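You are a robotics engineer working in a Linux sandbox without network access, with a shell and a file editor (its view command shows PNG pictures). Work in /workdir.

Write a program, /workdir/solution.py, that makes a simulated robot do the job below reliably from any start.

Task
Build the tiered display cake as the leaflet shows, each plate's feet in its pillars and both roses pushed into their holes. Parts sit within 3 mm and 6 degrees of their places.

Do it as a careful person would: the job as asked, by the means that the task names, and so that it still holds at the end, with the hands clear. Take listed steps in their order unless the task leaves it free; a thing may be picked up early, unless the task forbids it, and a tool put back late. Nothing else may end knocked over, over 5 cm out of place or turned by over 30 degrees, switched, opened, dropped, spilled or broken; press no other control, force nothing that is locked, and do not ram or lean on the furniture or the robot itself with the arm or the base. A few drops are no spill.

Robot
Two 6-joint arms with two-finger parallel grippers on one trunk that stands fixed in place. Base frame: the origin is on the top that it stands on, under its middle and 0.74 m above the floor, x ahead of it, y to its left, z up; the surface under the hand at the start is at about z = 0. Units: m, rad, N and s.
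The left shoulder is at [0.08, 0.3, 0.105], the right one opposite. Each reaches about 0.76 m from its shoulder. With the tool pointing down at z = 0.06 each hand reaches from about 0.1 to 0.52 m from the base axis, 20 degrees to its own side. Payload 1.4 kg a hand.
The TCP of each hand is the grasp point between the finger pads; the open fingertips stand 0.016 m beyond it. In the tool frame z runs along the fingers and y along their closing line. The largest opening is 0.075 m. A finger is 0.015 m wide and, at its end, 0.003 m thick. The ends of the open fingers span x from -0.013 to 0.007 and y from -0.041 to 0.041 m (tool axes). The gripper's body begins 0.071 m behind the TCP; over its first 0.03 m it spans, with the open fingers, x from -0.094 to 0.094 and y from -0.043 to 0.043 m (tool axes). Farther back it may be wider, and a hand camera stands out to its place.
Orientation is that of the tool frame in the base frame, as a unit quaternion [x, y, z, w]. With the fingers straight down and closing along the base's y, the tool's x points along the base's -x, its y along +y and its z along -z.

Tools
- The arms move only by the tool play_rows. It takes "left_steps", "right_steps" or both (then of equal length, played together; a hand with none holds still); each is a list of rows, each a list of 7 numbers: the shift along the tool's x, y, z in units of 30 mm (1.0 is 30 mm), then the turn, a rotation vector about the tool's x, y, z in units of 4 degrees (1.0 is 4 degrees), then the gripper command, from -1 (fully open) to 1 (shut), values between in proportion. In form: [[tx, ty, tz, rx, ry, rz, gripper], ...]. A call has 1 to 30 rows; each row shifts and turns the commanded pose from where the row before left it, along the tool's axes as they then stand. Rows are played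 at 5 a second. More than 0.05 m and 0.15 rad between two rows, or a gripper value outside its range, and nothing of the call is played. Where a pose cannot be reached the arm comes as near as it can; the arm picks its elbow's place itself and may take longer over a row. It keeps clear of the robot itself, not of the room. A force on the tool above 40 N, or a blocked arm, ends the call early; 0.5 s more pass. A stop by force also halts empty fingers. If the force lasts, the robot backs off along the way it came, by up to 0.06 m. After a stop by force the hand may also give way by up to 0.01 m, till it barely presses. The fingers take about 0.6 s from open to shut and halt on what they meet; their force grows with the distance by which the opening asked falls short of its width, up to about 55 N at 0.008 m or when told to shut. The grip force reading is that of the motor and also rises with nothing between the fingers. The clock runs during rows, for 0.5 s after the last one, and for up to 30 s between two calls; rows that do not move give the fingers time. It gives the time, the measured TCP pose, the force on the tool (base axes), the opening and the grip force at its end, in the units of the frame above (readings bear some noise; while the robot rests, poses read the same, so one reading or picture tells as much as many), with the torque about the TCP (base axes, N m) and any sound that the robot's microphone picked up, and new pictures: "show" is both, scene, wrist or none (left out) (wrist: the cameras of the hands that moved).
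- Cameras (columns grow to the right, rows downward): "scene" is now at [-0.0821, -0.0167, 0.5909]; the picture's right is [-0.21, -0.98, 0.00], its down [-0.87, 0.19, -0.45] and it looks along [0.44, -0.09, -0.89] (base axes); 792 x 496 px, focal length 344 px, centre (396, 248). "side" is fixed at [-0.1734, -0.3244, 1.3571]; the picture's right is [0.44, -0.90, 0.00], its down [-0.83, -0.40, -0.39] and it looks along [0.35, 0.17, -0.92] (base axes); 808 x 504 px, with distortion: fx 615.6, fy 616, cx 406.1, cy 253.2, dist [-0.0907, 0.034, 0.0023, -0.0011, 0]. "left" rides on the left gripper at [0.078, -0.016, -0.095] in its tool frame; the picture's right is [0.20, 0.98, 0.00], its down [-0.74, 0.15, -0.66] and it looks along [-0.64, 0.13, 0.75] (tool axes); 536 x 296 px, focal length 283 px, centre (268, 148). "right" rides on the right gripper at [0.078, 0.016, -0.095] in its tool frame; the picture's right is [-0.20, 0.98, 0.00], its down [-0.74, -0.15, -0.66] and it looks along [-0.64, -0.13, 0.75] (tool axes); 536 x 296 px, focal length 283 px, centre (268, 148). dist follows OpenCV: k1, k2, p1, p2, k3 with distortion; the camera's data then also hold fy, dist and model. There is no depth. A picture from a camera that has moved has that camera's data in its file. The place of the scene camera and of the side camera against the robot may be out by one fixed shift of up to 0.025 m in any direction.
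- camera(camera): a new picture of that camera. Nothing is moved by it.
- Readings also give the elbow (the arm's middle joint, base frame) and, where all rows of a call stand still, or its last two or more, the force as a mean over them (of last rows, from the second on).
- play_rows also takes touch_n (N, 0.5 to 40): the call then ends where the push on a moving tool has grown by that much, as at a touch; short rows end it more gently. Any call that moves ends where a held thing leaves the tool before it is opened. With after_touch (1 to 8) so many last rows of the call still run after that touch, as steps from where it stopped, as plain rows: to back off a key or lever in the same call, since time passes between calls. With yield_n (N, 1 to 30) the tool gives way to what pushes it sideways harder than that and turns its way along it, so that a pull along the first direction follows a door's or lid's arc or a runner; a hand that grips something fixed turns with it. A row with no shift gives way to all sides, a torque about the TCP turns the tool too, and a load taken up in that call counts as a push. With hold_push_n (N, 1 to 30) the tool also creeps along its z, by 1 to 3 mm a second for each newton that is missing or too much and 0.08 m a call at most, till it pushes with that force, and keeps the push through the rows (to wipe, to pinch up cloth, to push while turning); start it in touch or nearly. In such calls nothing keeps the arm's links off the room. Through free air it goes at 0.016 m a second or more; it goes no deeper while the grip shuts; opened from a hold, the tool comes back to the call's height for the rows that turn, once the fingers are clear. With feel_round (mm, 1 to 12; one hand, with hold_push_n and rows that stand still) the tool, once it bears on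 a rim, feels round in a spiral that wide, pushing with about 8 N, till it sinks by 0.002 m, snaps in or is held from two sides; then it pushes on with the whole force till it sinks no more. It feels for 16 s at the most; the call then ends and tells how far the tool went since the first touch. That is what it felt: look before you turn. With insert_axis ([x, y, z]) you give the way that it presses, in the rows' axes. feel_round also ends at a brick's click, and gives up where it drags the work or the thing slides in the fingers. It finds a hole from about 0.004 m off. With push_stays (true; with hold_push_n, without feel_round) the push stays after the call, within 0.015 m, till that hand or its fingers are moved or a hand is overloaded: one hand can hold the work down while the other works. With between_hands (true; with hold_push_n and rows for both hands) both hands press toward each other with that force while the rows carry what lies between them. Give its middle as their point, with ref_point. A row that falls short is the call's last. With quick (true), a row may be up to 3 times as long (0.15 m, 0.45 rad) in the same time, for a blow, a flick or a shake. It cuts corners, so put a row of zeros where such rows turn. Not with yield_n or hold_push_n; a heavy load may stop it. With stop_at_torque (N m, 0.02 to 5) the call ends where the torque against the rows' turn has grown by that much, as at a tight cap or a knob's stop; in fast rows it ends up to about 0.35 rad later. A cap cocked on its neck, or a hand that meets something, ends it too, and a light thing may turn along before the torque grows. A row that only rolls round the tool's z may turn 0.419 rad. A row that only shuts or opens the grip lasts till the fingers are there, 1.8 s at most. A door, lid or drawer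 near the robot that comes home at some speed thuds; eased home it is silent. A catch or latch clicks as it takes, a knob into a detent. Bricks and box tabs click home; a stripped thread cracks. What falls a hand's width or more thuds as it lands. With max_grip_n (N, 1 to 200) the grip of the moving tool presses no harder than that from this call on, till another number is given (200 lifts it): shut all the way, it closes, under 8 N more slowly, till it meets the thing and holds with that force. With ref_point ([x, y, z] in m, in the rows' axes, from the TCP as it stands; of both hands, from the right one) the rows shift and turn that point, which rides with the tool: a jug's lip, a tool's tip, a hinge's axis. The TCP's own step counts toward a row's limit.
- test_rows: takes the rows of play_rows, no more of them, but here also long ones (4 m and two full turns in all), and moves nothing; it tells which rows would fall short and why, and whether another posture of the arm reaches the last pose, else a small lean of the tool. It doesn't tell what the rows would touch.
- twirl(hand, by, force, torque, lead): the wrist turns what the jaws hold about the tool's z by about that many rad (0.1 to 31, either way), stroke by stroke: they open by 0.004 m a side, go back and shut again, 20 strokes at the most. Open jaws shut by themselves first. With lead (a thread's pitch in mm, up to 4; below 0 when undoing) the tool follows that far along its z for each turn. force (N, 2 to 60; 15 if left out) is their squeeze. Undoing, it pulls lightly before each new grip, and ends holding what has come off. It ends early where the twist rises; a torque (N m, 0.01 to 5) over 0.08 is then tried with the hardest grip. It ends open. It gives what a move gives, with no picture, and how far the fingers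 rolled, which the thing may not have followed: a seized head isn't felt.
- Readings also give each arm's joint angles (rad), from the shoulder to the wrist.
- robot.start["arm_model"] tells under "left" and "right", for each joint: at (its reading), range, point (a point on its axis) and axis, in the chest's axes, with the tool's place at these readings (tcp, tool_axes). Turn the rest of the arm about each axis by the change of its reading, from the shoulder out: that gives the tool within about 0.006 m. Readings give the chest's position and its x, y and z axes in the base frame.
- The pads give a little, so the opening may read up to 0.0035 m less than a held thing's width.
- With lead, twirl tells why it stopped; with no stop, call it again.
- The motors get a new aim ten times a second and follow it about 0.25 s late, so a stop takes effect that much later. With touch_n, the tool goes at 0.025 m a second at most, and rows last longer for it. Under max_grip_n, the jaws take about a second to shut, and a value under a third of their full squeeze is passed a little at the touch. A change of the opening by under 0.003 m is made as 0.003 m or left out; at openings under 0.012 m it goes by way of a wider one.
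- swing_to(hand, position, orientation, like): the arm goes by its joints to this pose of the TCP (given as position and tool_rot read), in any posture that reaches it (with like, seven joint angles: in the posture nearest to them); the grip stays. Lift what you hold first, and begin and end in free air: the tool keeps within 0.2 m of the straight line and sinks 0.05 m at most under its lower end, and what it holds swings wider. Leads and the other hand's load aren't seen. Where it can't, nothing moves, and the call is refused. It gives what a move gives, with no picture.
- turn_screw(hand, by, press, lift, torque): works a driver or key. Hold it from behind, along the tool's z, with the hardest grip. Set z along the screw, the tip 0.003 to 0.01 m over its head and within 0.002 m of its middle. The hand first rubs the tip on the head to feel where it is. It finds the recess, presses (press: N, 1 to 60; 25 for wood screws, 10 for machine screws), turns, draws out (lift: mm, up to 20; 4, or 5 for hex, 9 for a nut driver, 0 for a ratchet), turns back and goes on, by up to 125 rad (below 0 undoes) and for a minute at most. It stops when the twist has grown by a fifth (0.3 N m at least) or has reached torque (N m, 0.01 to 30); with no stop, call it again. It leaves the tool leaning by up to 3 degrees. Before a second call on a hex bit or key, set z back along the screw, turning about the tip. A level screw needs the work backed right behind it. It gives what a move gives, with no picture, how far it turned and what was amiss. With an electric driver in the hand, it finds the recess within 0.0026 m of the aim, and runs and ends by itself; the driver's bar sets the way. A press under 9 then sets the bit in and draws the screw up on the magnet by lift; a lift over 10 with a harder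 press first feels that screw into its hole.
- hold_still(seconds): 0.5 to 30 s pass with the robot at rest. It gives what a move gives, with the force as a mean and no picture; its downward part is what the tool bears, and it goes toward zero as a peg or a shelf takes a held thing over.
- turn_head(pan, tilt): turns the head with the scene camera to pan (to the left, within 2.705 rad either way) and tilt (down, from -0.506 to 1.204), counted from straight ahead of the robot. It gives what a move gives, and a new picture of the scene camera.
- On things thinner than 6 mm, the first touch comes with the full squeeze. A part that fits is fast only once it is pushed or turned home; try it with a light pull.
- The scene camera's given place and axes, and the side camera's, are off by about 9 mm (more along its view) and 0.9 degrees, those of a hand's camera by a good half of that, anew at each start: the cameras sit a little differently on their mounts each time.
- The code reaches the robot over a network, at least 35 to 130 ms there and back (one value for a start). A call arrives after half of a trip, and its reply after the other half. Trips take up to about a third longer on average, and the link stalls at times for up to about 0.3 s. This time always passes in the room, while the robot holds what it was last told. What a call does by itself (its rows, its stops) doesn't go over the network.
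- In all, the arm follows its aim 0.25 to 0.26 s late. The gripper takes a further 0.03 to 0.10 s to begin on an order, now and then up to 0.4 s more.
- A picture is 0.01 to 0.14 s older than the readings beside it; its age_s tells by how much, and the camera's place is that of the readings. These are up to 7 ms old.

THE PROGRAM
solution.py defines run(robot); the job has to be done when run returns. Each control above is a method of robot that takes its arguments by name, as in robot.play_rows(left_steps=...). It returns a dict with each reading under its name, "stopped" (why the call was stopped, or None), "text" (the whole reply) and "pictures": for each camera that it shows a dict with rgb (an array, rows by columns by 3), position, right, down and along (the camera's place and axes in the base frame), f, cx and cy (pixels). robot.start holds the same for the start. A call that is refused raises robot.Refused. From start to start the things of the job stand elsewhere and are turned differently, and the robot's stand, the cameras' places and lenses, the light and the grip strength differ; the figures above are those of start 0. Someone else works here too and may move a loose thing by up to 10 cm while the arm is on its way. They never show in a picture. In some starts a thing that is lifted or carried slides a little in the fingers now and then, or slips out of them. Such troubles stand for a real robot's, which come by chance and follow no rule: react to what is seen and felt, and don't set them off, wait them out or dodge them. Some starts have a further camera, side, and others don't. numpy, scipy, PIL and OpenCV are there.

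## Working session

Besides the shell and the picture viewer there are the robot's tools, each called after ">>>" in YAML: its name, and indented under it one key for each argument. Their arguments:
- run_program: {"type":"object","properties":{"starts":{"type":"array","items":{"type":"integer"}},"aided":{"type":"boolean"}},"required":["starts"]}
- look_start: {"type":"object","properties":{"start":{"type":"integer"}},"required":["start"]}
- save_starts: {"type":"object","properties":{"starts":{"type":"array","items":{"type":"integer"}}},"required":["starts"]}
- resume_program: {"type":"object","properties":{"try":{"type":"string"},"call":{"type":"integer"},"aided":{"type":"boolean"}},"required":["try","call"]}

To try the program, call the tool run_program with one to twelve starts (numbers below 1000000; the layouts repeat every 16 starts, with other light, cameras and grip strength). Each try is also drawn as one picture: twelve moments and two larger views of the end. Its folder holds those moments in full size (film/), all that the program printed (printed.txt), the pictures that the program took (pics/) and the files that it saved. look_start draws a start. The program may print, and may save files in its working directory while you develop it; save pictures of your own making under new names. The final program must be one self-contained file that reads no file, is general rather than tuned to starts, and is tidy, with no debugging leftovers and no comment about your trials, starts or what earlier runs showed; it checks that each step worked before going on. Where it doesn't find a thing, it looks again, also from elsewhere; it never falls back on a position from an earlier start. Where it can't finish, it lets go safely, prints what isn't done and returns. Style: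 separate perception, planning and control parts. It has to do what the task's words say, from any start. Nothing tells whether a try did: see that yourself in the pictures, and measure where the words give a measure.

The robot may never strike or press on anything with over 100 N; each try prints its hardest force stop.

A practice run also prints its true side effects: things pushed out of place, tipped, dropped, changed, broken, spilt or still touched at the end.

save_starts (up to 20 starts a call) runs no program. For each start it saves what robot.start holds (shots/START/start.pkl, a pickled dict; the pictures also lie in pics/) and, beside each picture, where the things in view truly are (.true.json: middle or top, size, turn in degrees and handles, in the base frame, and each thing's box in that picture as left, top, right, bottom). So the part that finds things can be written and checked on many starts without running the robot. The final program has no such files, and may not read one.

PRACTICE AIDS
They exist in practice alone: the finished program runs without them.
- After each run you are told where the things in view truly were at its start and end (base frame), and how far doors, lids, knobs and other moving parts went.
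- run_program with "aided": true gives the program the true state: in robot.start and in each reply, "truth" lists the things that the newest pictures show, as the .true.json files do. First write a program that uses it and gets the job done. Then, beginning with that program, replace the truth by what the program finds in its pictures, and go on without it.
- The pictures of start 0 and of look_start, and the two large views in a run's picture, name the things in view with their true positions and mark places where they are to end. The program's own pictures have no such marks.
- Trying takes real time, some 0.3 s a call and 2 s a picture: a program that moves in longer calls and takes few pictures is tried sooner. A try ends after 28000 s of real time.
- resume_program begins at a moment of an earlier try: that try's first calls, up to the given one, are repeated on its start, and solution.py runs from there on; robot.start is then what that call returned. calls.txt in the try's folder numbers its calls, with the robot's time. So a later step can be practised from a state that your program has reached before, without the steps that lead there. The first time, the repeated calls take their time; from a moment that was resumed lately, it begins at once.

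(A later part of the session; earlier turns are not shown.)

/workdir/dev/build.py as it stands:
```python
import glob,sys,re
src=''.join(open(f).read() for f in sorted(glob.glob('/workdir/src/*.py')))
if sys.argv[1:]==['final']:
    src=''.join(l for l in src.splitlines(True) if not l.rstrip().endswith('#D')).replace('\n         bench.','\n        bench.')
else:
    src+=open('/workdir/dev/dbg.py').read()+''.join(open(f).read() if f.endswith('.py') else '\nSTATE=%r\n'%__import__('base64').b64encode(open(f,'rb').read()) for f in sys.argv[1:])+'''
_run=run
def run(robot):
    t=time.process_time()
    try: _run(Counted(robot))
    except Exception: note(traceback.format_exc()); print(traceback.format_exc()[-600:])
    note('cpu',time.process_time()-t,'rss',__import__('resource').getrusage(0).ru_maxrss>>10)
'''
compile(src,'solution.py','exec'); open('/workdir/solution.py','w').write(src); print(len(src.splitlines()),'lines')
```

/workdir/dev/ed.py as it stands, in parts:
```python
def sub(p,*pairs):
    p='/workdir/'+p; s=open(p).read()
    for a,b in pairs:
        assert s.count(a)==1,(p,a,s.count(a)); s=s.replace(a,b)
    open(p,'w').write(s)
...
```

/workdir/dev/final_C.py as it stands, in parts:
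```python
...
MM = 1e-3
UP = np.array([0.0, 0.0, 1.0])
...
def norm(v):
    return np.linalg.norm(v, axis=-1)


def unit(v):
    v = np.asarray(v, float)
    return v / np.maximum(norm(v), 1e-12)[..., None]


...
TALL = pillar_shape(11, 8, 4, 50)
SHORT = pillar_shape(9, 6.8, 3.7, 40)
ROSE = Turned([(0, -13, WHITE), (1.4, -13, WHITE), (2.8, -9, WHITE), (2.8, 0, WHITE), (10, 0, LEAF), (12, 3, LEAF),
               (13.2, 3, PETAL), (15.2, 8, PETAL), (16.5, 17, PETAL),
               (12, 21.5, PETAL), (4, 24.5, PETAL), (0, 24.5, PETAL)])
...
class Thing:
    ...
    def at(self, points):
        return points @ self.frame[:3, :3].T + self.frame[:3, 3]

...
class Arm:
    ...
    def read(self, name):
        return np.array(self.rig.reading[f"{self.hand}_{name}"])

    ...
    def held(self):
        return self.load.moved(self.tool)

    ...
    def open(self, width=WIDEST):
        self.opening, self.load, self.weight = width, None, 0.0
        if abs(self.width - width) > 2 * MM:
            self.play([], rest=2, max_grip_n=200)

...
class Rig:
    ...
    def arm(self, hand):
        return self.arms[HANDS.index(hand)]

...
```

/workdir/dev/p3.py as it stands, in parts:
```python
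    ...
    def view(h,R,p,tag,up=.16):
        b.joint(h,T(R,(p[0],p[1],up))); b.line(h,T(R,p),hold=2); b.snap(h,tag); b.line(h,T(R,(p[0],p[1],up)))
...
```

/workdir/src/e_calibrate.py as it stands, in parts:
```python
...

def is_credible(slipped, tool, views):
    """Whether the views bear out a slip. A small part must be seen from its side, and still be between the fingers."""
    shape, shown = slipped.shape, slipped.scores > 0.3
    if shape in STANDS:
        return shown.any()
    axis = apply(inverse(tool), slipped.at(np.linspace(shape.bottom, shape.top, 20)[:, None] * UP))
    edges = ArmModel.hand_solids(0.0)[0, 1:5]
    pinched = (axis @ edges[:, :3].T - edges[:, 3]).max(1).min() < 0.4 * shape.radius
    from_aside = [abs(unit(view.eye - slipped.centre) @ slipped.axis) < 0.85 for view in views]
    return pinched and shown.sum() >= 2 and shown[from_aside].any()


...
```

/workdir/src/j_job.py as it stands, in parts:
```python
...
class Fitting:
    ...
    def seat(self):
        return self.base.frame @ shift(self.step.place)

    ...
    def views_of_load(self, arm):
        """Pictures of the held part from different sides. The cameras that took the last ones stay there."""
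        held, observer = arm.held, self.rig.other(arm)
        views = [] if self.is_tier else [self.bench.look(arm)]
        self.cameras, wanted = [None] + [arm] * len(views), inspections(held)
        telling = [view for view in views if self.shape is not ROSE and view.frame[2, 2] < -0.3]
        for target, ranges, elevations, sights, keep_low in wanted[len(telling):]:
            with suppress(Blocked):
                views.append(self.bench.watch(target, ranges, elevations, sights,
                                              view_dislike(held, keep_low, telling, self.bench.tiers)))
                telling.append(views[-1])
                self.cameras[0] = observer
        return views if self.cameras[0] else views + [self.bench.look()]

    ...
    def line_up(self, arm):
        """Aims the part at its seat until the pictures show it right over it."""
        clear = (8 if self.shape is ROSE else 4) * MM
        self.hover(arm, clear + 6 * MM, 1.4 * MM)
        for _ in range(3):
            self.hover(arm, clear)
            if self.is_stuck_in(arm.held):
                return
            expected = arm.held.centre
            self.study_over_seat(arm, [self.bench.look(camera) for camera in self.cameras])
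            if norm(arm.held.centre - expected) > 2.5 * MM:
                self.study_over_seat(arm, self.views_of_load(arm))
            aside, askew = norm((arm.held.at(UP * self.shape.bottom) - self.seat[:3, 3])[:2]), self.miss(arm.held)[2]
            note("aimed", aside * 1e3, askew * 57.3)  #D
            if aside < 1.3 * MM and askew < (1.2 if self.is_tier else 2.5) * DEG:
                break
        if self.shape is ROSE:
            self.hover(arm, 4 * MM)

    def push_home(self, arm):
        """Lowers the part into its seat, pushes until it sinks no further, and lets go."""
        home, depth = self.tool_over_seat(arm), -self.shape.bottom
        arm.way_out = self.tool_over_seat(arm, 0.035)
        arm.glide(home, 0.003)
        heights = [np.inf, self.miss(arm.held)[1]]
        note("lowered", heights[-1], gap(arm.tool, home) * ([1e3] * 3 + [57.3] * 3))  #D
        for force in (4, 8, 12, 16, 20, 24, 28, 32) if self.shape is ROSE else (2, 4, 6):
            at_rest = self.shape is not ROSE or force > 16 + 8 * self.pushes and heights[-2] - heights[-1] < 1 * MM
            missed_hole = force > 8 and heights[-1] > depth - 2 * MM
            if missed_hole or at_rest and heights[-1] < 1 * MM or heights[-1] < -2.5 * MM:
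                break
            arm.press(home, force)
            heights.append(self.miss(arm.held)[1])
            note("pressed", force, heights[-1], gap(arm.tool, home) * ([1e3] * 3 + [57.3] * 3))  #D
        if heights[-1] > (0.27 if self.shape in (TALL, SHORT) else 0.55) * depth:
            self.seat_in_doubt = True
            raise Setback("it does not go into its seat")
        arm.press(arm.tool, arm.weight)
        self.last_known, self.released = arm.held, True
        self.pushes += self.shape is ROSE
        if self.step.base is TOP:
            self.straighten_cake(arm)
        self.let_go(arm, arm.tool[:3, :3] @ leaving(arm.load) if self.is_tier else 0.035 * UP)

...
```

```bash
cd /workdir && sed -n '145,232p;371,404p' runs/052_start89/log.txt | grep -v anchor | cut -c1-230
```

```text
c321 checkpoint 4 tall pillar 
c325 stock [<tall pillar [0.132  0.2173 0.0301] tilt 0.6 az 72 s 0.63> <short pillar [0.1478 0.1463 0.0086] tilt 90.0 az 126 s 0.65>]  #95
c327 located <tall pillar [0.132  0.2173 0.0301] tilt 0.6 az 72 s 0.63> <tall pillar [0.1324 0.2167 0.0308] tilt 0.8 az 88 s 0.62> TRUE tall pillar [0.13, 0.214, 0.032] tilt 0 yaw -20.0  #96 #97
c327 pick right 0.647 0.038 [-0.5476  0.3258 -0.7707] [ 0.6428  0.     -0.766  -0.0289  0.      0.0415] 
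c331 hover <tall pillar [0.1325 0.2165 0.0308] tilt 0.3 az 128 s 0.61> 0.662 TRUE tall pillar [0.13, 0.214, 0.032] tilt 0 yaw -20.0  #98
c342 closing [ 0.2825  0.1866 -0.2258  0.2262 -0.0648  0.2121] 
c343 gripped 0.0195 
c344 onward right 0.584 False [ 0.0248  0.6432 -0.7653] [ 0.2728 -0.1165  0.1152] 
c348 held <tall pillar [ 0.2719 -0.1088  0.117 ] tilt 1.0 az -173 s 0.56> [-0.7655  3.2261  0.7576  0.5136 -1.0193  0.0038] TRUE tall pillar [0.273, -0.111, 0.118] tilt 1 yaw -71.0 [0.46 0.66]  #99 #100
c352 held <tall pillar [ 0.2719 -0.1112  0.0995] tilt 5.7 az -53 s 0.66> [-2.5786  3.0669  0.2954  4.4954  3.2882  0.0107] TRUE tall pillar [0.274, -0.115, 0.1] tilt 1 yaw -71.0 [0.59 0.74]  #101 #102
c352 aimed 4.72 5.71 
c356 held <tall pillar [ 0.2736 -0.1122  0.0998] tilt 0.7 az 123 s 0.63> [ 0.2661  0.3179  0.2385 -0.3385 -0.2175 -0.0098] TRUE tall pillar [0.276, -0.117, 0.1] tilt 6 yaw -71.0 [0.54 0.72]  #103 #104
c356 aimed 0.866 0.669 
c357 lowered 0.0121 [ -0.1277  -3.7882 -11.8332  -2.0252   0.8395  -0.698 ] 
c358 pressed 2 0.0122 [ -0.8578  -1.4573 -12.1279  -0.5717   0.2627   0.0417] 
c359 pressed 4 0.0113 [ -0.9297  -1.0094 -11.2695  -0.0532   0.3069  -0.1116] 
c360 pressed 6 0.0107 [ -0.9588  -0.7162 -10.6868   0.1228   0.2766  -0.1451] 
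c360 SETBACK it does not go into its seat  
c364 follow < [ 0.3095 -0.149   0.0322] tilt 0.0 az 85 s 0.67> < [ 0.3077 -0.1508  0.0322] tilt 0.2 az -138 s 0.56> [-1.9873 -1.5044  0.      0.      0.      0.    ]  #105
c364 onward right 0.5 False [ 0.0532  0.5785 -0.8139] [ 0.2741 -0.119   0.1146] 
c369 held <tall pillar [ 0.2728 -0.1139  0.118 ] tilt 4.0 az 66 s 0.60> [-1.646  -3.178   0.0687 -3.5458  1.8526 -0.1609] TRUE tall pillar [0.276, -0.116, 0.119] tilt 6 yaw -71.0 [0.71 0.51]  #106 #107
c374 held <tall pillar [ 0.2726 -0.1123  0.1011] tilt 0.2 az -25 s 0.65> [-0.3671 -0.0228  0.4328 -0.0071  0.11   -0.0003] TRUE tall pillar [0.276, -0.114, 0.101] tilt 4 yaw -71.0 [0.56 0.74]  #108 #109
c374 aimed 0.533 0.152 
c375 lowered 0.0123 [ -0.6246  -2.7783 -12.0202  -2.0422   1.0009  -0.6729] 
c376 pressed 2 0.0122 [ -0.8298  -1.7726 -12.0499  -1.512    0.5631  -0.2421] 
c377 pressed 4 0.0115 [ -0.9508  -1.2224 -11.3718  -1.1842   0.5323  -0.2059] 
c378 pressed 6 0.011 [ -1.0591  -0.7792 -10.8932  -0.8136   0.5841  -0.2176] 
c378 SETBACK it does not go into its seat  
c382 follow < [ 0.3096 -0.1492  0.0321] tilt 0.0 az -133 s 0.71> < [ 0.3105 -0.1497  0.0322] tilt 0.3 az -99 s 0.57> [ 0.7792 -0.4437  0.      0.      0.      1.5001]  #110
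c382 onward right 0.331 False [ 0.0791  0.6279 -0.7743] [ 0.2744 -0.1189  0.1139] 
c390 held <tall pillar [ 0.2745 -0.1109  0.1173] tilt 2.9 az -166 s 0.63> [ 2.6712  0.7473 -0.4232  0.6625 -2.6368  0.0285] TRUE tall pillar [0.276, -0.114, 0.118] tilt 5 yaw -71.0 [0.62 0.64]  #111 #112
c396 held <tall pillar [ 0.2727 -0.112   0.1009] tilt 1.9 az -76 s 0.60> [-0.4857  1.0592  0.1682  1.8151  0.4154  0.0406] TRUE tall pillar [0.274, -0.116, 0.101] tilt 3 yaw -71.0 [0.58 0.63]  #113 #114
c396 aimed 1.53 1.92 
c403 held <tall pillar [ 0.2729 -0.1118  0.1   ] tilt 0.4 az 107 s 0.64> [ 0.3534  0.4117 -0.0353 -0.3442 -0.0367 -0.009 ] TRUE tall pillar [0.274, -0.115, 0.1] tilt 5 yaw -71.0 [0.58 0.71]  #115 #116
c403 aimed 0.38 0.427 
c404 lowered 0.012 [ -1.2846  -2.9669 -11.6988  -2.2118   0.8479  -0.1116] 
c405 pressed 2 0.0122 [ -1.9934  -1.1726 -12.0837  -1.1399   0.2253   0.2968] 
c406 pressed 4 0.0113 [ -2.1039  -0.6481 -11.1906  -0.8356   0.1821   0.5879] 
c407 pressed 6 0.0108 [ -1.9687  -0.2239 -10.6969  -0.6581   0.3039   0.6153] 
c407 SETBACK it does not go into its seat  
c419 follow < [ 0.3097 -0.1493  0.032 ] tilt 0.0 az 0 s 0.85> < [ 0.3099 -0.1498  0.0319] tilt 0.1 az -162 s 0.55> [ 0.184  -0.5199  0.      0.      0.     -1.5001]  #117
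c421 stock [<short pillar [0.2967 0.3124 0.0107] tilt 90.5 az 25 s 0.65>]  #118
c423 stock [<tall pillar [0.1743 0.0431 0.0109] tilt 93.3 az 151 s 0.59> <short pillar [0.1471 0.1454 0.0078] tilt 91.0 az 125 s 0.68>]  #119
c425 located <tall pillar [0.1743 0.0431 0.0109] tilt 93.3 az 151 s 0.59> <tall pillar [0.1744 0.043  0.0115] tilt 93.0 az 151 s 0.55> TRUE tall pillar [0.174, 0.042, 0.011] tilt 92 yaw 65.0  #120 #121
c425 pick left 0.298 0.038 [ 0.5962 -0.3322 -0.7309] [ 0.766  -0.     -0.6428 -0.0345  0.      0.0359] 
c428 hover <tall pillar [0.1748 0.0431 0.0105] tilt 92.7 az 151 s 0.51> 0.464 TRUE tall pillar [0.174, 0.042, 0.011] tilt 92 yaw 65.0  #122
c432 closing [ 0.5061  0.1473 -0.7688  0.0993  0.1985  0.2422] 
c433 gripped 0.0189 
c434 onward left 0 False [-0.4869 -0.5907 -0.6434] [ 0.2769 -0.1076  0.1127] 
c442 held <tall pillar [ 0.2715 -0.1123  0.116 ] tilt 1.8 az 33 s 0.58> [-2.1307 -0.3128 -0.8524 -0.8323  1.5918 -0.0118] TRUE tall pillar [0.272, -0.114, 0.116] tilt 2 yaw 73.0 [0.56 0.61]  #123 #124
c454 held <tall pillar [ 0.272  -0.1127  0.0994] tilt 1.4 az 27 s 0.54> [-1.4727 -0.5436 -0.0697 -0.7159  1.2325 -0.0159] TRUE tall pillar [0.273, -0.114, 0.1] tilt 1 yaw 73.0 [0.67 0.42]  #125 #126
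c454 aimed 1.82 1.41 
c459 held <tall pillar [ 0.2728 -0.1115  0.0993] tilt 1.8 az -9 s 0.58> [-0.3786  0.5241  0.1101  0.2392  1.6361 -0.0296] TRUE tall pillar [0.275, -0.113, 0.1] tilt 2 yaw 73.0 [0.63 0.52]  #127 #128
c459 aimed 1.58 1.76 
c468 held <tall pillar [ 0.2712 -0.1132  0.1001] tilt 4.3 az 10 s 0.58> [-3.4452 -0.5055 -0.1869 -0.5565  4.1503 -0.1573] TRUE tall pillar [0.275, -0.114, 0.101] tilt 3 yaw 73.0 [0.53 0.64]  #129 #130
c468 aimed 4.26 4.32 
c469 lowered 0.0113 [  1.0524  -1.169  -11.0946   1.2374  -1.3968  -0.0712] 
c470 pressed 2 0.0111 [  1.1802  -0.9156 -10.9828   0.4946  -0.6585  -0.1036] 
c471 pressed 4 0.0103 [  0.7978  -1.4277 -10.2928   0.223   -0.338   -0.044 ] 
c472 pressed 6 0.00953 [ 0.8901 -1.7306 -9.5042  0.1204 -0.2622  0.0953] 
c472 SETBACK it does not go into its seat  
c477 follow < [ 0.3097 -0.1493  0.032 ] tilt 0.0 az 0 s 0.85> < [ 0.3095 -0.1496  0.0319] tilt 0.2 az 171 s 0.57> [-0.1929 -0.2804  0.      0.      0.     -1.5001]  #131
c746 checkpoint 8 short pillar 
c749 stock [<short pillar [0.4147 0.026  0.0109] tilt 90.3 az -169 s 0.72>]  #200
c751 located <short pillar [0.4147 0.026  0.0109] tilt 90.3 az -169 s 0.72> <short pillar [0.4155 0.0247 0.01  ] tilt 90.4 az -169 s 0.62> TRUE short pillar [0.415, 0.023, 0.009] tilt 91 yaw -79.0  #201 #202
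c751 pick right 0.254 0.034 [ 0.4974  0.0943 -0.8624] [ 0.866   0.     -0.5    -0.0303  0.      0.026 ] 
c755 hover <short pillar [0.416  0.0236 0.0094] tilt 92.0 az -169 s 0.60> 0.632 TRUE short pillar [0.415, 0.023, 0.009] tilt 91 yaw -79.0  #203
c765 closing [ 0.1336  0.5486 -0.593   0.1126  0.0035  0.2729] 
c766 gripped 0.0159 
c767 onward right 0.058 False [ 0.2979  0.8132 -0.4999] [ 0.2851 -0.1784  0.2018] 
c774 held <short pillar [ 0.2875 -0.1721  0.2099] tilt 3.2 az 166 s 0.52> [ 1.1011 -1.2022 -0.155  -0.4532 -3.0571  0.0008] TRUE short pillar [0.287, -0.171, 0.21] tilt 1 yaw 161.0 [0.43 0.6 ]  #204 #205
c779 held <short pillar [ 0.2881 -0.1715  0.1924] tilt 0.5 az -179 s 0.53> [ 0.6248 -0.4758  0.0571 -0.237  -0.7982 -0.0059] TRUE short pillar [0.288, -0.17, 0.193] tilt 3 yaw 160.0 [0.58 0.48]  #206 #207
c779 aimed 0.704 0.477 
c780 lowered 0.012 [ -1.2105  -2.1945 -11.7583  -1.4741   1.622   -0.4371] 
c781 pressed 2 0.0122 [ -0.7049  -1.2427 -12.0916  -0.4294   0.5712  -0.1876] 
c782 pressed 4 0.0113 [ -0.4351  -0.835  -11.3125   0.0636   0.2172  -0.1677] 
c783 pressed 6 0.0106 [ -0.5387  -0.5385 -10.5928   0.1828   0.0348   0.1732] 
c783 SETBACK it does not go into its seat  
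c787 follow < [ 0.3097 -0.1493  0.0318] tilt 0.0 az -153 s 0.58> < [ 0.3101 -0.1495  0.0323] tilt 0.2 az -9 s 0.33> [ 0.4417 -0.2281  0.      0.      0.      0.    ]  #208
c787 onward right 0.233 False [ 0.2636  0.8195 -0.5088] [ 0.2861 -0.1772  0.202 ] 
c794 held <short pillar [ 0.2876 -0.1695  0.2112] tilt 4.5 az 15 s 0.52> [-1.2905  1.0769  0.2972 -0.7186  4.5032  0.0099] TRUE short pillar [0.287, -0.17, 0.211] tilt 4 yaw 161.0 [0.47 0.56]  #209 #210
c798 held <short pillar [ 0.2882 -0.1715  0.1935] tilt 0.8 az 166 s 0.58> [ 0.494   0.0653  0.2384 -0.299  -0.7414  0.0005] TRUE short pillar [0.287, -0.172, 0.193] tilt 1 yaw 160.0 [0.65 0.5 ]  #211 #212
c798 aimed 0.91 0.757 
c799 lowered 0.000599 [-1.0654  0.1182 -0.5609 -0.2073  0.1456  0.1282] 
c804 check <short pillar [ 0.2879 -0.1708  0.1756] tilt 0.4 az -59 s 0.52> [0.3814 0.1486 0.3929] TRUE short pillar [0.288, -0.171, 0.176] tilt 0 yaw 160.0 [0.65 0.38]  #213 #214
c804 checkpoint 9 short pillar 
```

```bash
cd /workdir && rm -rf dev/src_D && cp -r src dev/src_D && cat > /tmp/e13.py <<'E'
exec(open('/workdir/dev/ed.py').read())
sub('src/e_calibrate.py',
('''def is_credible(slipped, tool, views):''','''def seen_from_aside(part, view):
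    return abs(unit(view.eye - part.centre) @ part.axis) < 0.85


def is_credible(slipped, tool, views):'''),
('''    from_aside = [abs(unit(view.eye - slipped.centre) @ slipped.axis) < 0.85 for view in views]
    return pinched and shown.sum() >= 2 and shown[from_aside].any()
''','''    return pinched and shown.sum() >= 2 and shown[[seen_from_aside(slipped, view) for view in views]].any()
'''))
sub('src/j_job.py',
('''        telling = [view for view in views if self.shape is not ROSE and view.frame[2, 2] < -0.3]
''','''        telling = [view for view in views
                   if self.shape is not ROSE and view.frame[2, 2] < -0.3 and seen_from_aside(held, view)]
'''),
('''        clear = (8 if self.shape is ROSE else 4) * MM
''','''        clear, tip = (8 if self.shape is ROSE else 4) * MM, UP * self.shape.bottom
'''),
('''            expected = arm.held.centre
''','''            expected = arm.held.at(tip)
'''),
('''            if norm(arm.held.centre - expected) > 2.5 * MM:
''','''            if norm(arm.held.at(tip) - expected) > (1.5 if self.shape in (TALL, SHORT) else 2.5) * MM:
'''),
('''norm((arm.held.at(UP * self.shape.bottom) - self.seat[:3, 3])[:2]), self.miss''','''norm((arm.held.at(tip) - self.seat[:3, 3])[:2]), self.miss'''),
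('''            if missed_hole or at_rest and heights[-1] < 1 * MM or heights[-1] < -2.5 * MM:
''','''            if missed_hole or at_rest and heights[-1] < 1 * MM or heights[-1] < -(3 + 5 * self.pushes) * MM:
'''))
E
python3 /tmp/e13.py && python3 dev/build.py
```

```text
2519 lines
```

>>> run_program:
  starts: [89,101,92,102,103,104,105,106]
  aided: true

```text
start 89: the program ran to its end; ended at 1912 s after 817 calls; force stops 0; side effects: none; picture: runs/053_start89/film.png
truly, at the start (base frame, m): middle cake tier middle [0.29, -0.4, 0.063], turned -90.0 degrees; top cake tier middle [0.455, -0.405, 0.06], turned -90.0 degrees; tall pillar middle [0.175, 0.045, 0.032], turned 180.0 degrees; short pillar middle [0.146, 0.144, 0.009], turned -144.0 degrees; tall pillar middle [0.142, 0.318, 0.032], turned -71.0 degrees; short pillar middle [0.423, 0.197, 0.009], turned 47.0 degrees; tall pillar middle [0.13, 0.214, 0.032], turned -20.0 degrees; short pillar middle [0.415, 0.023, 0.009], turned -79.0 degrees; tall pillar middle [0.501, -0.098, 0.032], turned -47.0 degrees; short pillar middle [0.297, 0.312, 0.009], turned 115.0 degrees; pink sugar rose middle [0.41, 0.119, 0.019], turned -94.0 degrees; red sugar rose middle [0.518, -0.304, 0.019], turned 54.0 degrees; bottom cake tier middle [0.31, -0.15, 0.032], turned -90.0 degrees; leaflet middle [0.587, 0.151, 0.133], turned -96.0 degrees
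truly, at the end (base frame, m): middle cake tier middle [0.31, -0.15, 0.135], turned -90.0 degrees; top cake tier middle [0.464, -0.244, 0.025], turned 8.0 degrees; tall pillar middle [0.347, -0.113, 0.083], turned 140.0 degrees; short pillar middle [0.332, -0.172, 0.176], turned 34.0 degrees; tall pillar middle [0.347, -0.186, 0.083], turned -179.0 degrees; short pillar middle [0.331, -0.128, 0.176], turned -10.0 degrees; tall pillar middle [0.273, -0.186, 0.083], turned -88.0 degrees; short pillar middle [0.288, -0.172, 0.176], turned 161.0 degrees; tall pillar middle [0.273, -0.113, 0.083], turned 1.0 degrees; short pillar middle [0.287, -0.128, 0.176], turned -20.0 degrees; pink sugar rose middle [0.31, -0.151, 0.07], turned -75.0 degrees; red sugar rose middle [0.567, -0.326, 0.013], turned 119.0 degrees; bottom cake tier middle [0.31, -0.15, 0.032], turned -90.0 degrees; leaflet middle [0.587, 0.151, 0.133], turned -96.0 degrees
tall pillar: it does not go into its seat
top tier: the right arm's move ended early: stopped in row 9 (right hand): the held thing left the tool; the commanded pose is now the measured one
top tier: it is not where it was
top tier: it is not where it was
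top tier: it is not where it was
top tier: it is not where it was
top tier: it is not where it was
top tier: it is not where it was
top tier: no hand can take it where it lies
top tier: it is no longer where it was
top tier: no hand can take it where it lies
top tier: it is not where it was
top tier: it is no longer where it was
top tier: it is no longer where it was
top tier: it is not where it was
top tier: it is not where it was
top tier: it is not where it was
Giving up: the top tier could not be put in place. Not in place: top tier, red rose.

start 101: the program ran to its end; ended at 1303 s after 656 calls; force stops 0; side effects: none; picture: runs/053_start101/film.png
truly, at the start (base frame, m): middle cake tier middle [0.29, -0.5, 0.063], turned -90.0 degrees; top cake tier middle [0.455, -0.505, 0.06], turned -90.0 degrees; tall pillar middle [0.197, 0.114, 0.032], turned -85.0 degrees; short pillar middle [0.139, -0.032, 0.009], turned -143.0 degrees; tall pillar middle [0.127, 0.128, 0.032], turned -76.0 degrees; short pillar middle [0.422, -0.072, 0.009], turned 96.0 degrees; tall pillar middle [0.194, -0.085, 0.032], turned 91.0 degrees; short pillar middle [0.413, 0.014, 0.009], turned -5.0 degrees; tall pillar middle [0.451, 0.115, 0.032], turned 84.0 degrees; short pillar middle [0.244, -0.021, 0.009], turned 9.0 degrees; pink sugar rose middle [0.203, 0.239, 0.019], turned -154.0 degrees; red sugar rose middle [0.472, -0.411, 0.019], turned 115.0 degrees; bottom cake tier middle [0.31, -0.25, 0.032], turned -90.0 degrees; leaflet middle [0.589, 0.042, 0.133], turned -92.0 degrees
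truly, at the end (base frame, m): middle cake tier middle [0.31, -0.251, 0.135], turned -90.0 degrees; top cake tier middle [0.311, -0.25, 0.22], turned -90.0 degrees; tall pillar middle [0.273, -0.287, 0.083], turned -65.0 degrees; short pillar middle [0.332, -0.273, 0.176], turned 126.0 degrees; tall pillar middle [0.347, -0.287, 0.083], turned -155.0 degrees; short pillar middle [0.332, -0.229, 0.176], turned -179.0 degrees; tall pillar middle [0.347, -0.213, 0.083], turned 61.0 degrees; short pillar middle [0.288, -0.273, 0.176], turned 61.0 degrees; tall pillar middle [0.273, -0.214, 0.083], turned 19.0 degrees; short pillar middle [0.288, -0.228, 0.176], turned -118.0 degrees; pink sugar rose middle [0.31, -0.25, 0.07], turned -174.0 degrees; red sugar rose middle [0.311, -0.25, 0.25], turned 152.0 degrees; bottom cake tier middle [0.31, -0.25, 0.032], turned -90.0 degrees

start 92: the program ran to its end; ended at 1341 s after 691 calls; force stops 0; side effects: none; picture: runs/053_start92/film.png
truly, at the start (base frame, m): middle cake tier middle [0.29, -0.4, 0.063], turned -90.0 degrees; top cake tier middle [0.455, -0.405, 0.06], turned -90.0 degrees; tall pillar middle [0.177, 0.099, 0.032], turned 41.0 degrees; short pillar middle [0.413, 0.035, 0.009], turned 2.0 degrees; tall pillar middle [0.433, 0.097, 0.032], turned 116.0 degrees; short pillar middle [0.399, 0.332, 0.009], turned 68.0 degrees; tall pillar middle [0.108, 0.193, 0.032], turned 130.0 degrees; short pillar middle [0.177, 0.289, 0.009], turned -144.0 degrees; tall pillar middle [0.425, 0.224, 0.032], turned -166.0 degrees; short pillar middle [0.248, 0.34, 0.009], turned -46.0 degrees; pink sugar rose middle [0.207, 0.074, 0.019], turned -172.0 degrees; red sugar rose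 middle [0.412, 0.169, 0.019], turned -172.0 degrees; bottom cake tier middle [0.31, -0.15, 0.032], turned -90.0 degrees; leaflet middle [0.594, 0.126, 0.133], turned -90.0 degrees
truly, at the end (base frame, m): middle cake tier middle [0.31, -0.149, 0.135], turned -90.0 degrees; top cake tier middle [0.311, -0.149, 0.22], turned -90.0 degrees; tall pillar middle [0.347, -0.113, 0.083], turned 121.0 degrees; short pillar middle [0.289, -0.127, 0.176], turned 30.0 degrees; tall pillar middle [0.273, -0.187, 0.083], turned 176.0 degrees; short pillar middle [0.333, -0.171, 0.176], turned -33.0 degrees; tall pillar middle [0.347, -0.187, 0.083], turned 70.0 degrees; short pillar middle [0.289, -0.171, 0.176], turned 21.0 degrees; tall pillar middle [0.274, -0.113, 0.083], turned 83.0 degrees; short pillar middle [0.333, -0.127, 0.176], turned -30.0 degrees; pink sugar rose middle [0.31, -0.15, 0.07], turned 21.0 degrees; red sugar rose middle [0.31, -0.15, 0.25], turned -171.0 degrees; bottom cake tier middle [0.31, -0.15, 0.032], turned -90.0 degrees; leaflet middle [0.594, 0.126, 0.133], turned -90.0 degrees

start 102: the program ran to its end; ended at 1575 s after 772 calls; force stops 0; side effects: none; picture: runs/053_start102/film.png
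truly, at the start (base frame, m): middle cake tier middle [0.29, -0.45, 0.063], turned -90.0 degrees; top cake tier middle [0.455, -0.455, 0.06], turned -90.0 degrees; tall pillar middle [0.134, 0.028, 0.032], turned 113.0 degrees; short pillar middle [0.333, 0.308, 0.009], turned -151.0 degrees; tall pillar middle [0.413, 0.137, 0.032], turned -141.0 degrees; short pillar middle [0.195, -0.033, 0.009], turned 25.0 degrees; tall pillar middle [0.296, 0.268, 0.011], turned 175.0 degrees; short pillar middle [0.197, 0.098, 0.009], turned 174.0 degrees; tall pillar middle [0.118, 0.205, 0.032], turned -74.0 degrees; short pillar middle [0.407, -0.017, 0.009], turned -52.0 degrees; pink sugar rose middle [0.202, 0.17, 0.019], turned -132.0 degrees; red sugar rose middle [0.397, 0.065, 0.019], turned -177.0 degrees; bottom cake tier middle [0.31, -0.2, 0.032], turned -90.0 degrees; leaflet middle [0.566, 0.125, 0.133], turned -94.0 degrees
truly, at the end (base frame, m): middle cake tier middle [0.31, -0.2, 0.135], turned -89.0 degrees; top cake tier middle [0.311, -0.2, 0.22], turned -90.0 degrees; tall pillar middle [0.347, -0.163, 0.083], turned 153.0 degrees; short pillar middle [0.333, -0.221, 0.176], turned -28.0 degrees; tall pillar middle [0.274, -0.237, 0.083], turned -140.0 degrees; short pillar middle [0.332, -0.177, 0.176], turned -6.0 degrees; tall pillar middle [0.273, -0.163, 0.083], turned -48.0 degrees; short pillar middle [0.288, -0.179, 0.176], turned -19.0 degrees; tall pillar middle [0.347, -0.236, 0.083], turned 152.0 degrees; short pillar middle [0.289, -0.222, 0.176], turned 150.0 degrees; pink sugar rose middle [0.31, -0.2, 0.07], turned -72.0 degrees; red sugar rose middle [0.311, -0.2, 0.251], turned -127.0 degrees; bottom cake tier middle [0.31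, -0.2, 0.032], turned -90.0 degrees; leaflet middle [0.566, 0.125, 0.133], turned -94.0 degrees
tall pillar: the pictures do not show how it lies in the hand
tall pillar: the pictures do not show how it lies in the hand
tall pillar: the pictures do not show how it lies in the hand
tall pillar: the pictures do not show how it lies in the hand
middle tier: it does not sit in its place
middle tier: the bottom tier is not seen where it was
middle tier: the bottom tier is not seen where it was
red rose: it is no longer where it was

start 103: the program ran to its end; ended at 1268 s after 632 calls; force stops 0; side effects: none; picture: runs/053_start103/film.png
truly, at the start (base frame, m): middle cake tier middle [0.29, -0.3, 0.063], turned -90.0 degrees; top cake tier middle [0.455, -0.305, 0.06], turned -90.0 degrees; tall pillar middle [0.421, 0.132, 0.032], turned 97.0 degrees; short pillar middle [0.201, 0.188, 0.009], turned 178.0 degrees; tall pillar middle [0.156, 0.184, 0.032], turned -37.0 degrees; short pillar middle [0.148, 0.28, 0.009], turned -130.0 degrees; tall pillar middle [0.421, 0.295, 0.011], turned -104.0 degrees; short pillar middle [0.438, 0.342, 0.009], turned 163.0 degrees; tall pillar middle [0.425, 0.201, 0.032], turned 160.0 degrees; short pillar middle [0.168, 0.109, 0.009], turned -86.0 degrees; red sugar rose middle [0.406, 0.269, 0.013], turned -156.0 degrees; leaflet middle [0.59, 0.172, 0.133], turned -84.0 degrees; bottom cake tier middle [0.31, -0.05, 0.032], turned -90.0 degrees
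truly, at the end (base frame, m): middle cake tier middle [0.309, -0.049, 0.135], turned -90.0 degrees; top cake tier middle [0.311, -0.05, 0.22], turned -90.0 degrees; tall pillar middle [0.347, -0.086, 0.083], turned -3.0 degrees; short pillar middle [0.288, -0.071, 0.176], turned 22.0 degrees; tall pillar middle [0.273, -0.086, 0.083], turned -27.0 degrees; short pillar middle [0.332, -0.071, 0.176], turned -94.0 degrees; tall pillar middle [0.273, -0.013, 0.083], turned 148.0 degrees; short pillar middle [0.288, -0.028, 0.176], turned 64.0 degrees; tall pillar middle [0.347, -0.013, 0.083], turned 90.0 degrees; short pillar middle [0.332, -0.028, 0.176], turned -6.0 degrees; red sugar rose middle [0.311, -0.05, 0.25], turned 14.0 degrees; bottom cake tier middle [0.31, -0.05, 0.032], turned -90.0 degrees; leaflet middle [0.59, 0.172, 0.133], turned -84.0 degrees

start 104: the program ran to its end; ended at 1327 s after 683 calls; force stops 0; side effects: none; picture: runs/053_start104/film.png
truly, at the start (base frame, m): middle cake tier middle [0.29, -0.4, 0.063], turned -90.0 degrees; top cake tier middle [0.455, -0.405, 0.06], turned -90.0 degrees; tall pillar middle [0.192, 0.196, 0.032], turned -58.0 degrees; short pillar middle [0.254, 0.291, 0.009], turned -20.0 degrees; tall pillar middle [0.144, 0.233, 0.011], turned 94.0 degrees; short pillar middle [0.158, 0.122, 0.009], turned -30.0 degrees; tall pillar middle [0.346, 0.377, 0.032], turned -79.0 degrees; short pillar middle [0.33, -0.007, 0.009], turned -95.0 degrees; tall pillar middle [0.457, -0.194, 0.032], turned 80.0 degrees; short pillar middle [0.417, 0.017, 0.009], turned 30.0 degrees; pink sugar rose middle [0.402, 0.314, 0.019], turned -77.0 degrees; red sugar rose middle [0.424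, 0.242, 0.019], turned -108.0 degrees; bottom cake tier middle [0.31, -0.15, 0.032], turned -90.0 degrees; leaflet middle [0.578, 0.122, 0.133], turned -93.0 degrees
truly, at the end (base frame, m): middle cake tier middle [0.31, -0.151, 0.135], turned -90.0 degrees; top cake tier middle [0.311, -0.15, 0.22], turned -90.0 degrees; tall pillar middle [0.273, -0.113, 0.083], turned -98.0 degrees; short pillar middle [0.288, -0.172, 0.176], turned 34.0 degrees; tall pillar middle [0.273, -0.187, 0.083], turned -2.0 degrees; short pillar middle [0.332, -0.173, 0.176], turned -98.0 degrees; tall pillar middle [0.347, -0.187, 0.083], turned 167.0 degrees; short pillar middle [0.288, -0.129, 0.176], turned 63.0 degrees; tall pillar middle [0.347, -0.114, 0.083], turned 140.0 degrees; short pillar middle [0.332, -0.129, 0.176], turned -7.0 degrees; pink sugar rose middle [0.31, -0.149, 0.07], turned -169.0 degrees; red sugar rose middle [0.311, -0.15, 0.25], turned -127.0 degrees; bottom cake tier middle [0.31, -0.15, 0.032], turned -90.0 degrees; leaflet middle [0.578, 0.122, 0.133], turned -93.0 degrees
short pillar: it is no longer where it was
short pillar: the left hand cannot get to it

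start 105: the program ran to its end; ended at 1359 s after 728 calls; force stops 0; side effects: none; picture: runs/053_start105/film.png
truly, at the start (base frame, m): middle cake tier middle [0.29, -0.4, 0.063], turned -90.0 degrees; top cake tier middle [0.455, -0.405, 0.06], turned -90.0 degrees; tall pillar middle [0.175, 0.045, 0.032], turned 180.0 degrees; short pillar middle [0.146, 0.144, 0.009], turned -144.0 degrees; tall pillar middle [0.142, 0.318, 0.032], turned -71.0 degrees; short pillar middle [0.423, 0.197, 0.009], turned 47.0 degrees; tall pillar middle [0.13, 0.214, 0.032], turned -20.0 degrees; short pillar middle [0.415, 0.023, 0.009], turned -79.0 degrees; tall pillar middle [0.501, -0.098, 0.032], turned -47.0 degrees; short pillar middle [0.297, 0.312, 0.009], turned 115.0 degrees; pink sugar rose middle [0.41, 0.119, 0.019], turned -94.0 degrees; red sugar rose middle [0.518, -0.304, 0.019], turned 54.0 degrees; bottom cake tier middle [0.31, -0.15, 0.032], turned -90.0 degrees; leaflet middle [0.587, 0.151, 0.133], turned -96.0 degrees
truly, at the end (base frame, m): middle cake tier middle [0.31, -0.149, 0.135], turned -90.0 degrees; top cake tier middle [0.311, -0.149, 0.22], turned -90.0 degrees; tall pillar middle [0.347, -0.113, 0.083], turned 162.0 degrees; short pillar middle [0.332, -0.171, 0.176], turned 31.0 degrees; tall pillar middle [0.347, -0.186, 0.083], turned 160.0 degrees; short pillar middle [0.332, -0.127, 0.176], turned -11.0 degrees; tall pillar middle [0.273, -0.113, 0.083], turned -70.0 degrees; short pillar middle [0.288, -0.127, 0.176], turned -179.0 degrees; tall pillar middle [0.273, -0.186, 0.083], turned 12.0 degrees; short pillar middle [0.288, -0.171, 0.176], turned 22.0 degrees; pink sugar rose middle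 [0.31, -0.15, 0.07], turned -75.0 degrees; red sugar rose middle [0.311, -0.149, 0.25], turned 103.0 degrees; bottom cake tier middle [0.31, -0.15, 0.032], turned -90.0 degrees; leaflet middle [0.587, 0.151, 0.133], turned -96.0 degrees

start 106: the program ran to its end; ended at 1295 s after 658 calls; force stops 0; side effects: none; picture: runs/053_start106/film.png
truly, at the start (base frame, m): middle cake tier middle [0.29, -0.3, 0.063], turned -90.0 degrees; top cake tier middle [0.455, -0.305, 0.06], turned -90.0 degrees; tall pillar middle [0.103, 0.061, 0.032], turned -42.0 degrees; short pillar middle [0.154, 0.433, 0.009], turned 15.0 degrees; tall pillar middle [0.408, 0.108, 0.011], turned -92.0 degrees; short pillar middle [0.203, 0.266, 0.009], turned 4.0 degrees; tall pillar middle [0.247, 0.08, 0.011], turned 126.0 degrees; short pillar middle [0.231, 0.144, 0.009], turned -39.0 degrees; tall pillar middle [0.398, 0.38, 0.032], turned -130.0 degrees; short pillar middle [0.316, 0.41, 0.009], turned -170.0 degrees; pink sugar rose middle [0.42, 0.166, 0.019], turned 85.0 degrees; red sugar rose middle [0.175, 0.161, 0.019], turned 126.0 degrees; leaflet middle [0.561, 0.204, 0.133], turned -89.0 degrees; bottom cake tier middle [0.31, -0.05, 0.032], turned -90.0 degrees
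truly, at the end (base frame, m): middle cake tier middle [0.31, -0.05, 0.135], turned -90.0 degrees; top cake tier middle [0.31, -0.048, 0.22], turned -90.0 degrees; tall pillar middle [0.347, -0.087, 0.083], turned -3.0 degrees; short pillar middle [0.288, -0.027, 0.176], turned -19.0 degrees; tall pillar middle [0.273, -0.013, 0.083], turned -158.0 degrees; short pillar middle [0.331, -0.027, 0.176], turned 2.0 degrees; tall pillar middle [0.273, -0.087, 0.083], turned -73.0 degrees; short pillar middle [0.288, -0.071, 0.176], turned 21.0 degrees; tall pillar middle [0.346, -0.013, 0.083], turned 116.0 degrees; short pillar middle [0.332, -0.071, 0.176], turned 3.0 degrees; pink sugar rose middle [0.31, -0.049, 0.07], turned -27.0 degrees; red sugar rose middle [0.31, -0.049, 0.25], turned 156.0 degrees; leaflet middle [0.561, 0.204, 0.133], turned -89.0 degrees; bottom cake tier middle [0.31, -0.05, 0.032], turned -90.0 degrees
short pillar: it is not where it was
```

```bash
cd /workdir && sed -n '/checkpoint 10/,$p' runs/053_start89/log.txt | grep -v "anchor " | cut -c1-260 | head -90
```

```text
c671 checkpoint 10 top tier 
c674 stock [<red rose [ 0.5185 -0.3041  0.0187] tilt 0.0 az 114 s 0.70>]  #193
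c674 pick right 3.45 0.026 [ 0.8081  0.5868 -0.052 ] [ 0.      0.9986 -0.0523  0.0512 -0.002   0.0001] 
c677 anchoring right [-0.3 -0.5  0.7  1.2  0.2 -1.5] 0 
c681 hover < [ 0.4546 -0.405   0.0594] tilt 0.3 az 172 s 0.68> 0.674 TRUE top cake tier [0.455, -0.405, 0.06] tilt 0 yaw -90.0  #194
c686 closing [-0.3    -0.1624  0.5527 -0.1095 -0.0861  0.0105] 
c687 gripped 0.0033 
c692 onward right 0.551 False [ 0.8109  0.5851 -0.    ] [ 0.3406 -0.1909  0.204 ] 
c694 !! play_rows stopped in row 9 (right hand): the held thing left the tool; the commanded pose is now the measured one [] 
c694 anchoring right [-6.6 16.  -8.4 -4.4  6.5 -3.8] 1.84 
c695 SETBACK the right arm's move ended early: stopped in row 9 (right hand): the held thing left the tool; the commanded pose is now the measured one  
c704 SETBACK it is not where it was  
c710 anchoring left [-0.3 -0.4  1.2 -1.7 -0.5 -1.5] 0 
c712 SETBACK it is not where it was  
c719 SETBACK it is not where it was  
c725 SETBACK it is not where it was  
c732 SETBACK it is not where it was  
c739 SETBACK it is not where it was  
c746 stock []  #195
c746 SETBACK no hand can take it where it lies  
c753 stock []  #196
c753 pick right 21 0.026 [ 0.7281  0.6796 -0.0896] [-0.      0.9945 -0.1045  0.0475  0.0009  0.0275] 
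c758 hover < [ 0.3057 -0.1876  0.1043] tilt 1.3 az 140 s 0.62> 0.186 TRUE tall pillar [0.273, -0.186, 0.083] tilt 0 yaw -88.0  #197
c758 SETBACK it is no longer where it was  
c767 stock []  #198
c767 SETBACK no hand can take it where it lies  
c774 SETBACK it is not where it was  
c777 anchoring left [ 0.8 -0.1  0.2  0.1 -0.2  0.7] 0 
c782 stock []  #199
c782 pick left 0 0.026 [ 0.3114 -0.9501  0.0163] [-0.      1.      0.     -0.0499 -0.002   0.0288] 
c787 hover < [ 0.2904 -0.0734  0.2408] tilt 3.9 az 32 s 0.23> 0.0602 TRUE short pillar [0.287, -0.128, 0.176] tilt 0 yaw -20.0  #200
c787 SETBACK it is no longer where it was  
c790 stock []  #201
c790 pick left 0 0.026 [ 0.7474 -0.6535  0.1194] [-0.      1.      0.     -0.0499 -0.002   0.0288] 
c794 hover < [ 0.2725 -0.1494  0.2325] tilt 9.0 az 146 s 0.26> 0.0717 TRUE short pillar [0.287, -0.128, 0.176] tilt 0 yaw -20.0  #202
c794 SETBACK it is no longer where it was  
c803 SETBACK it is not where it was  
c809 SETBACK it is not where it was  
c816 SETBACK it is not where it was  
c817 cpu 424 rss 244 
```

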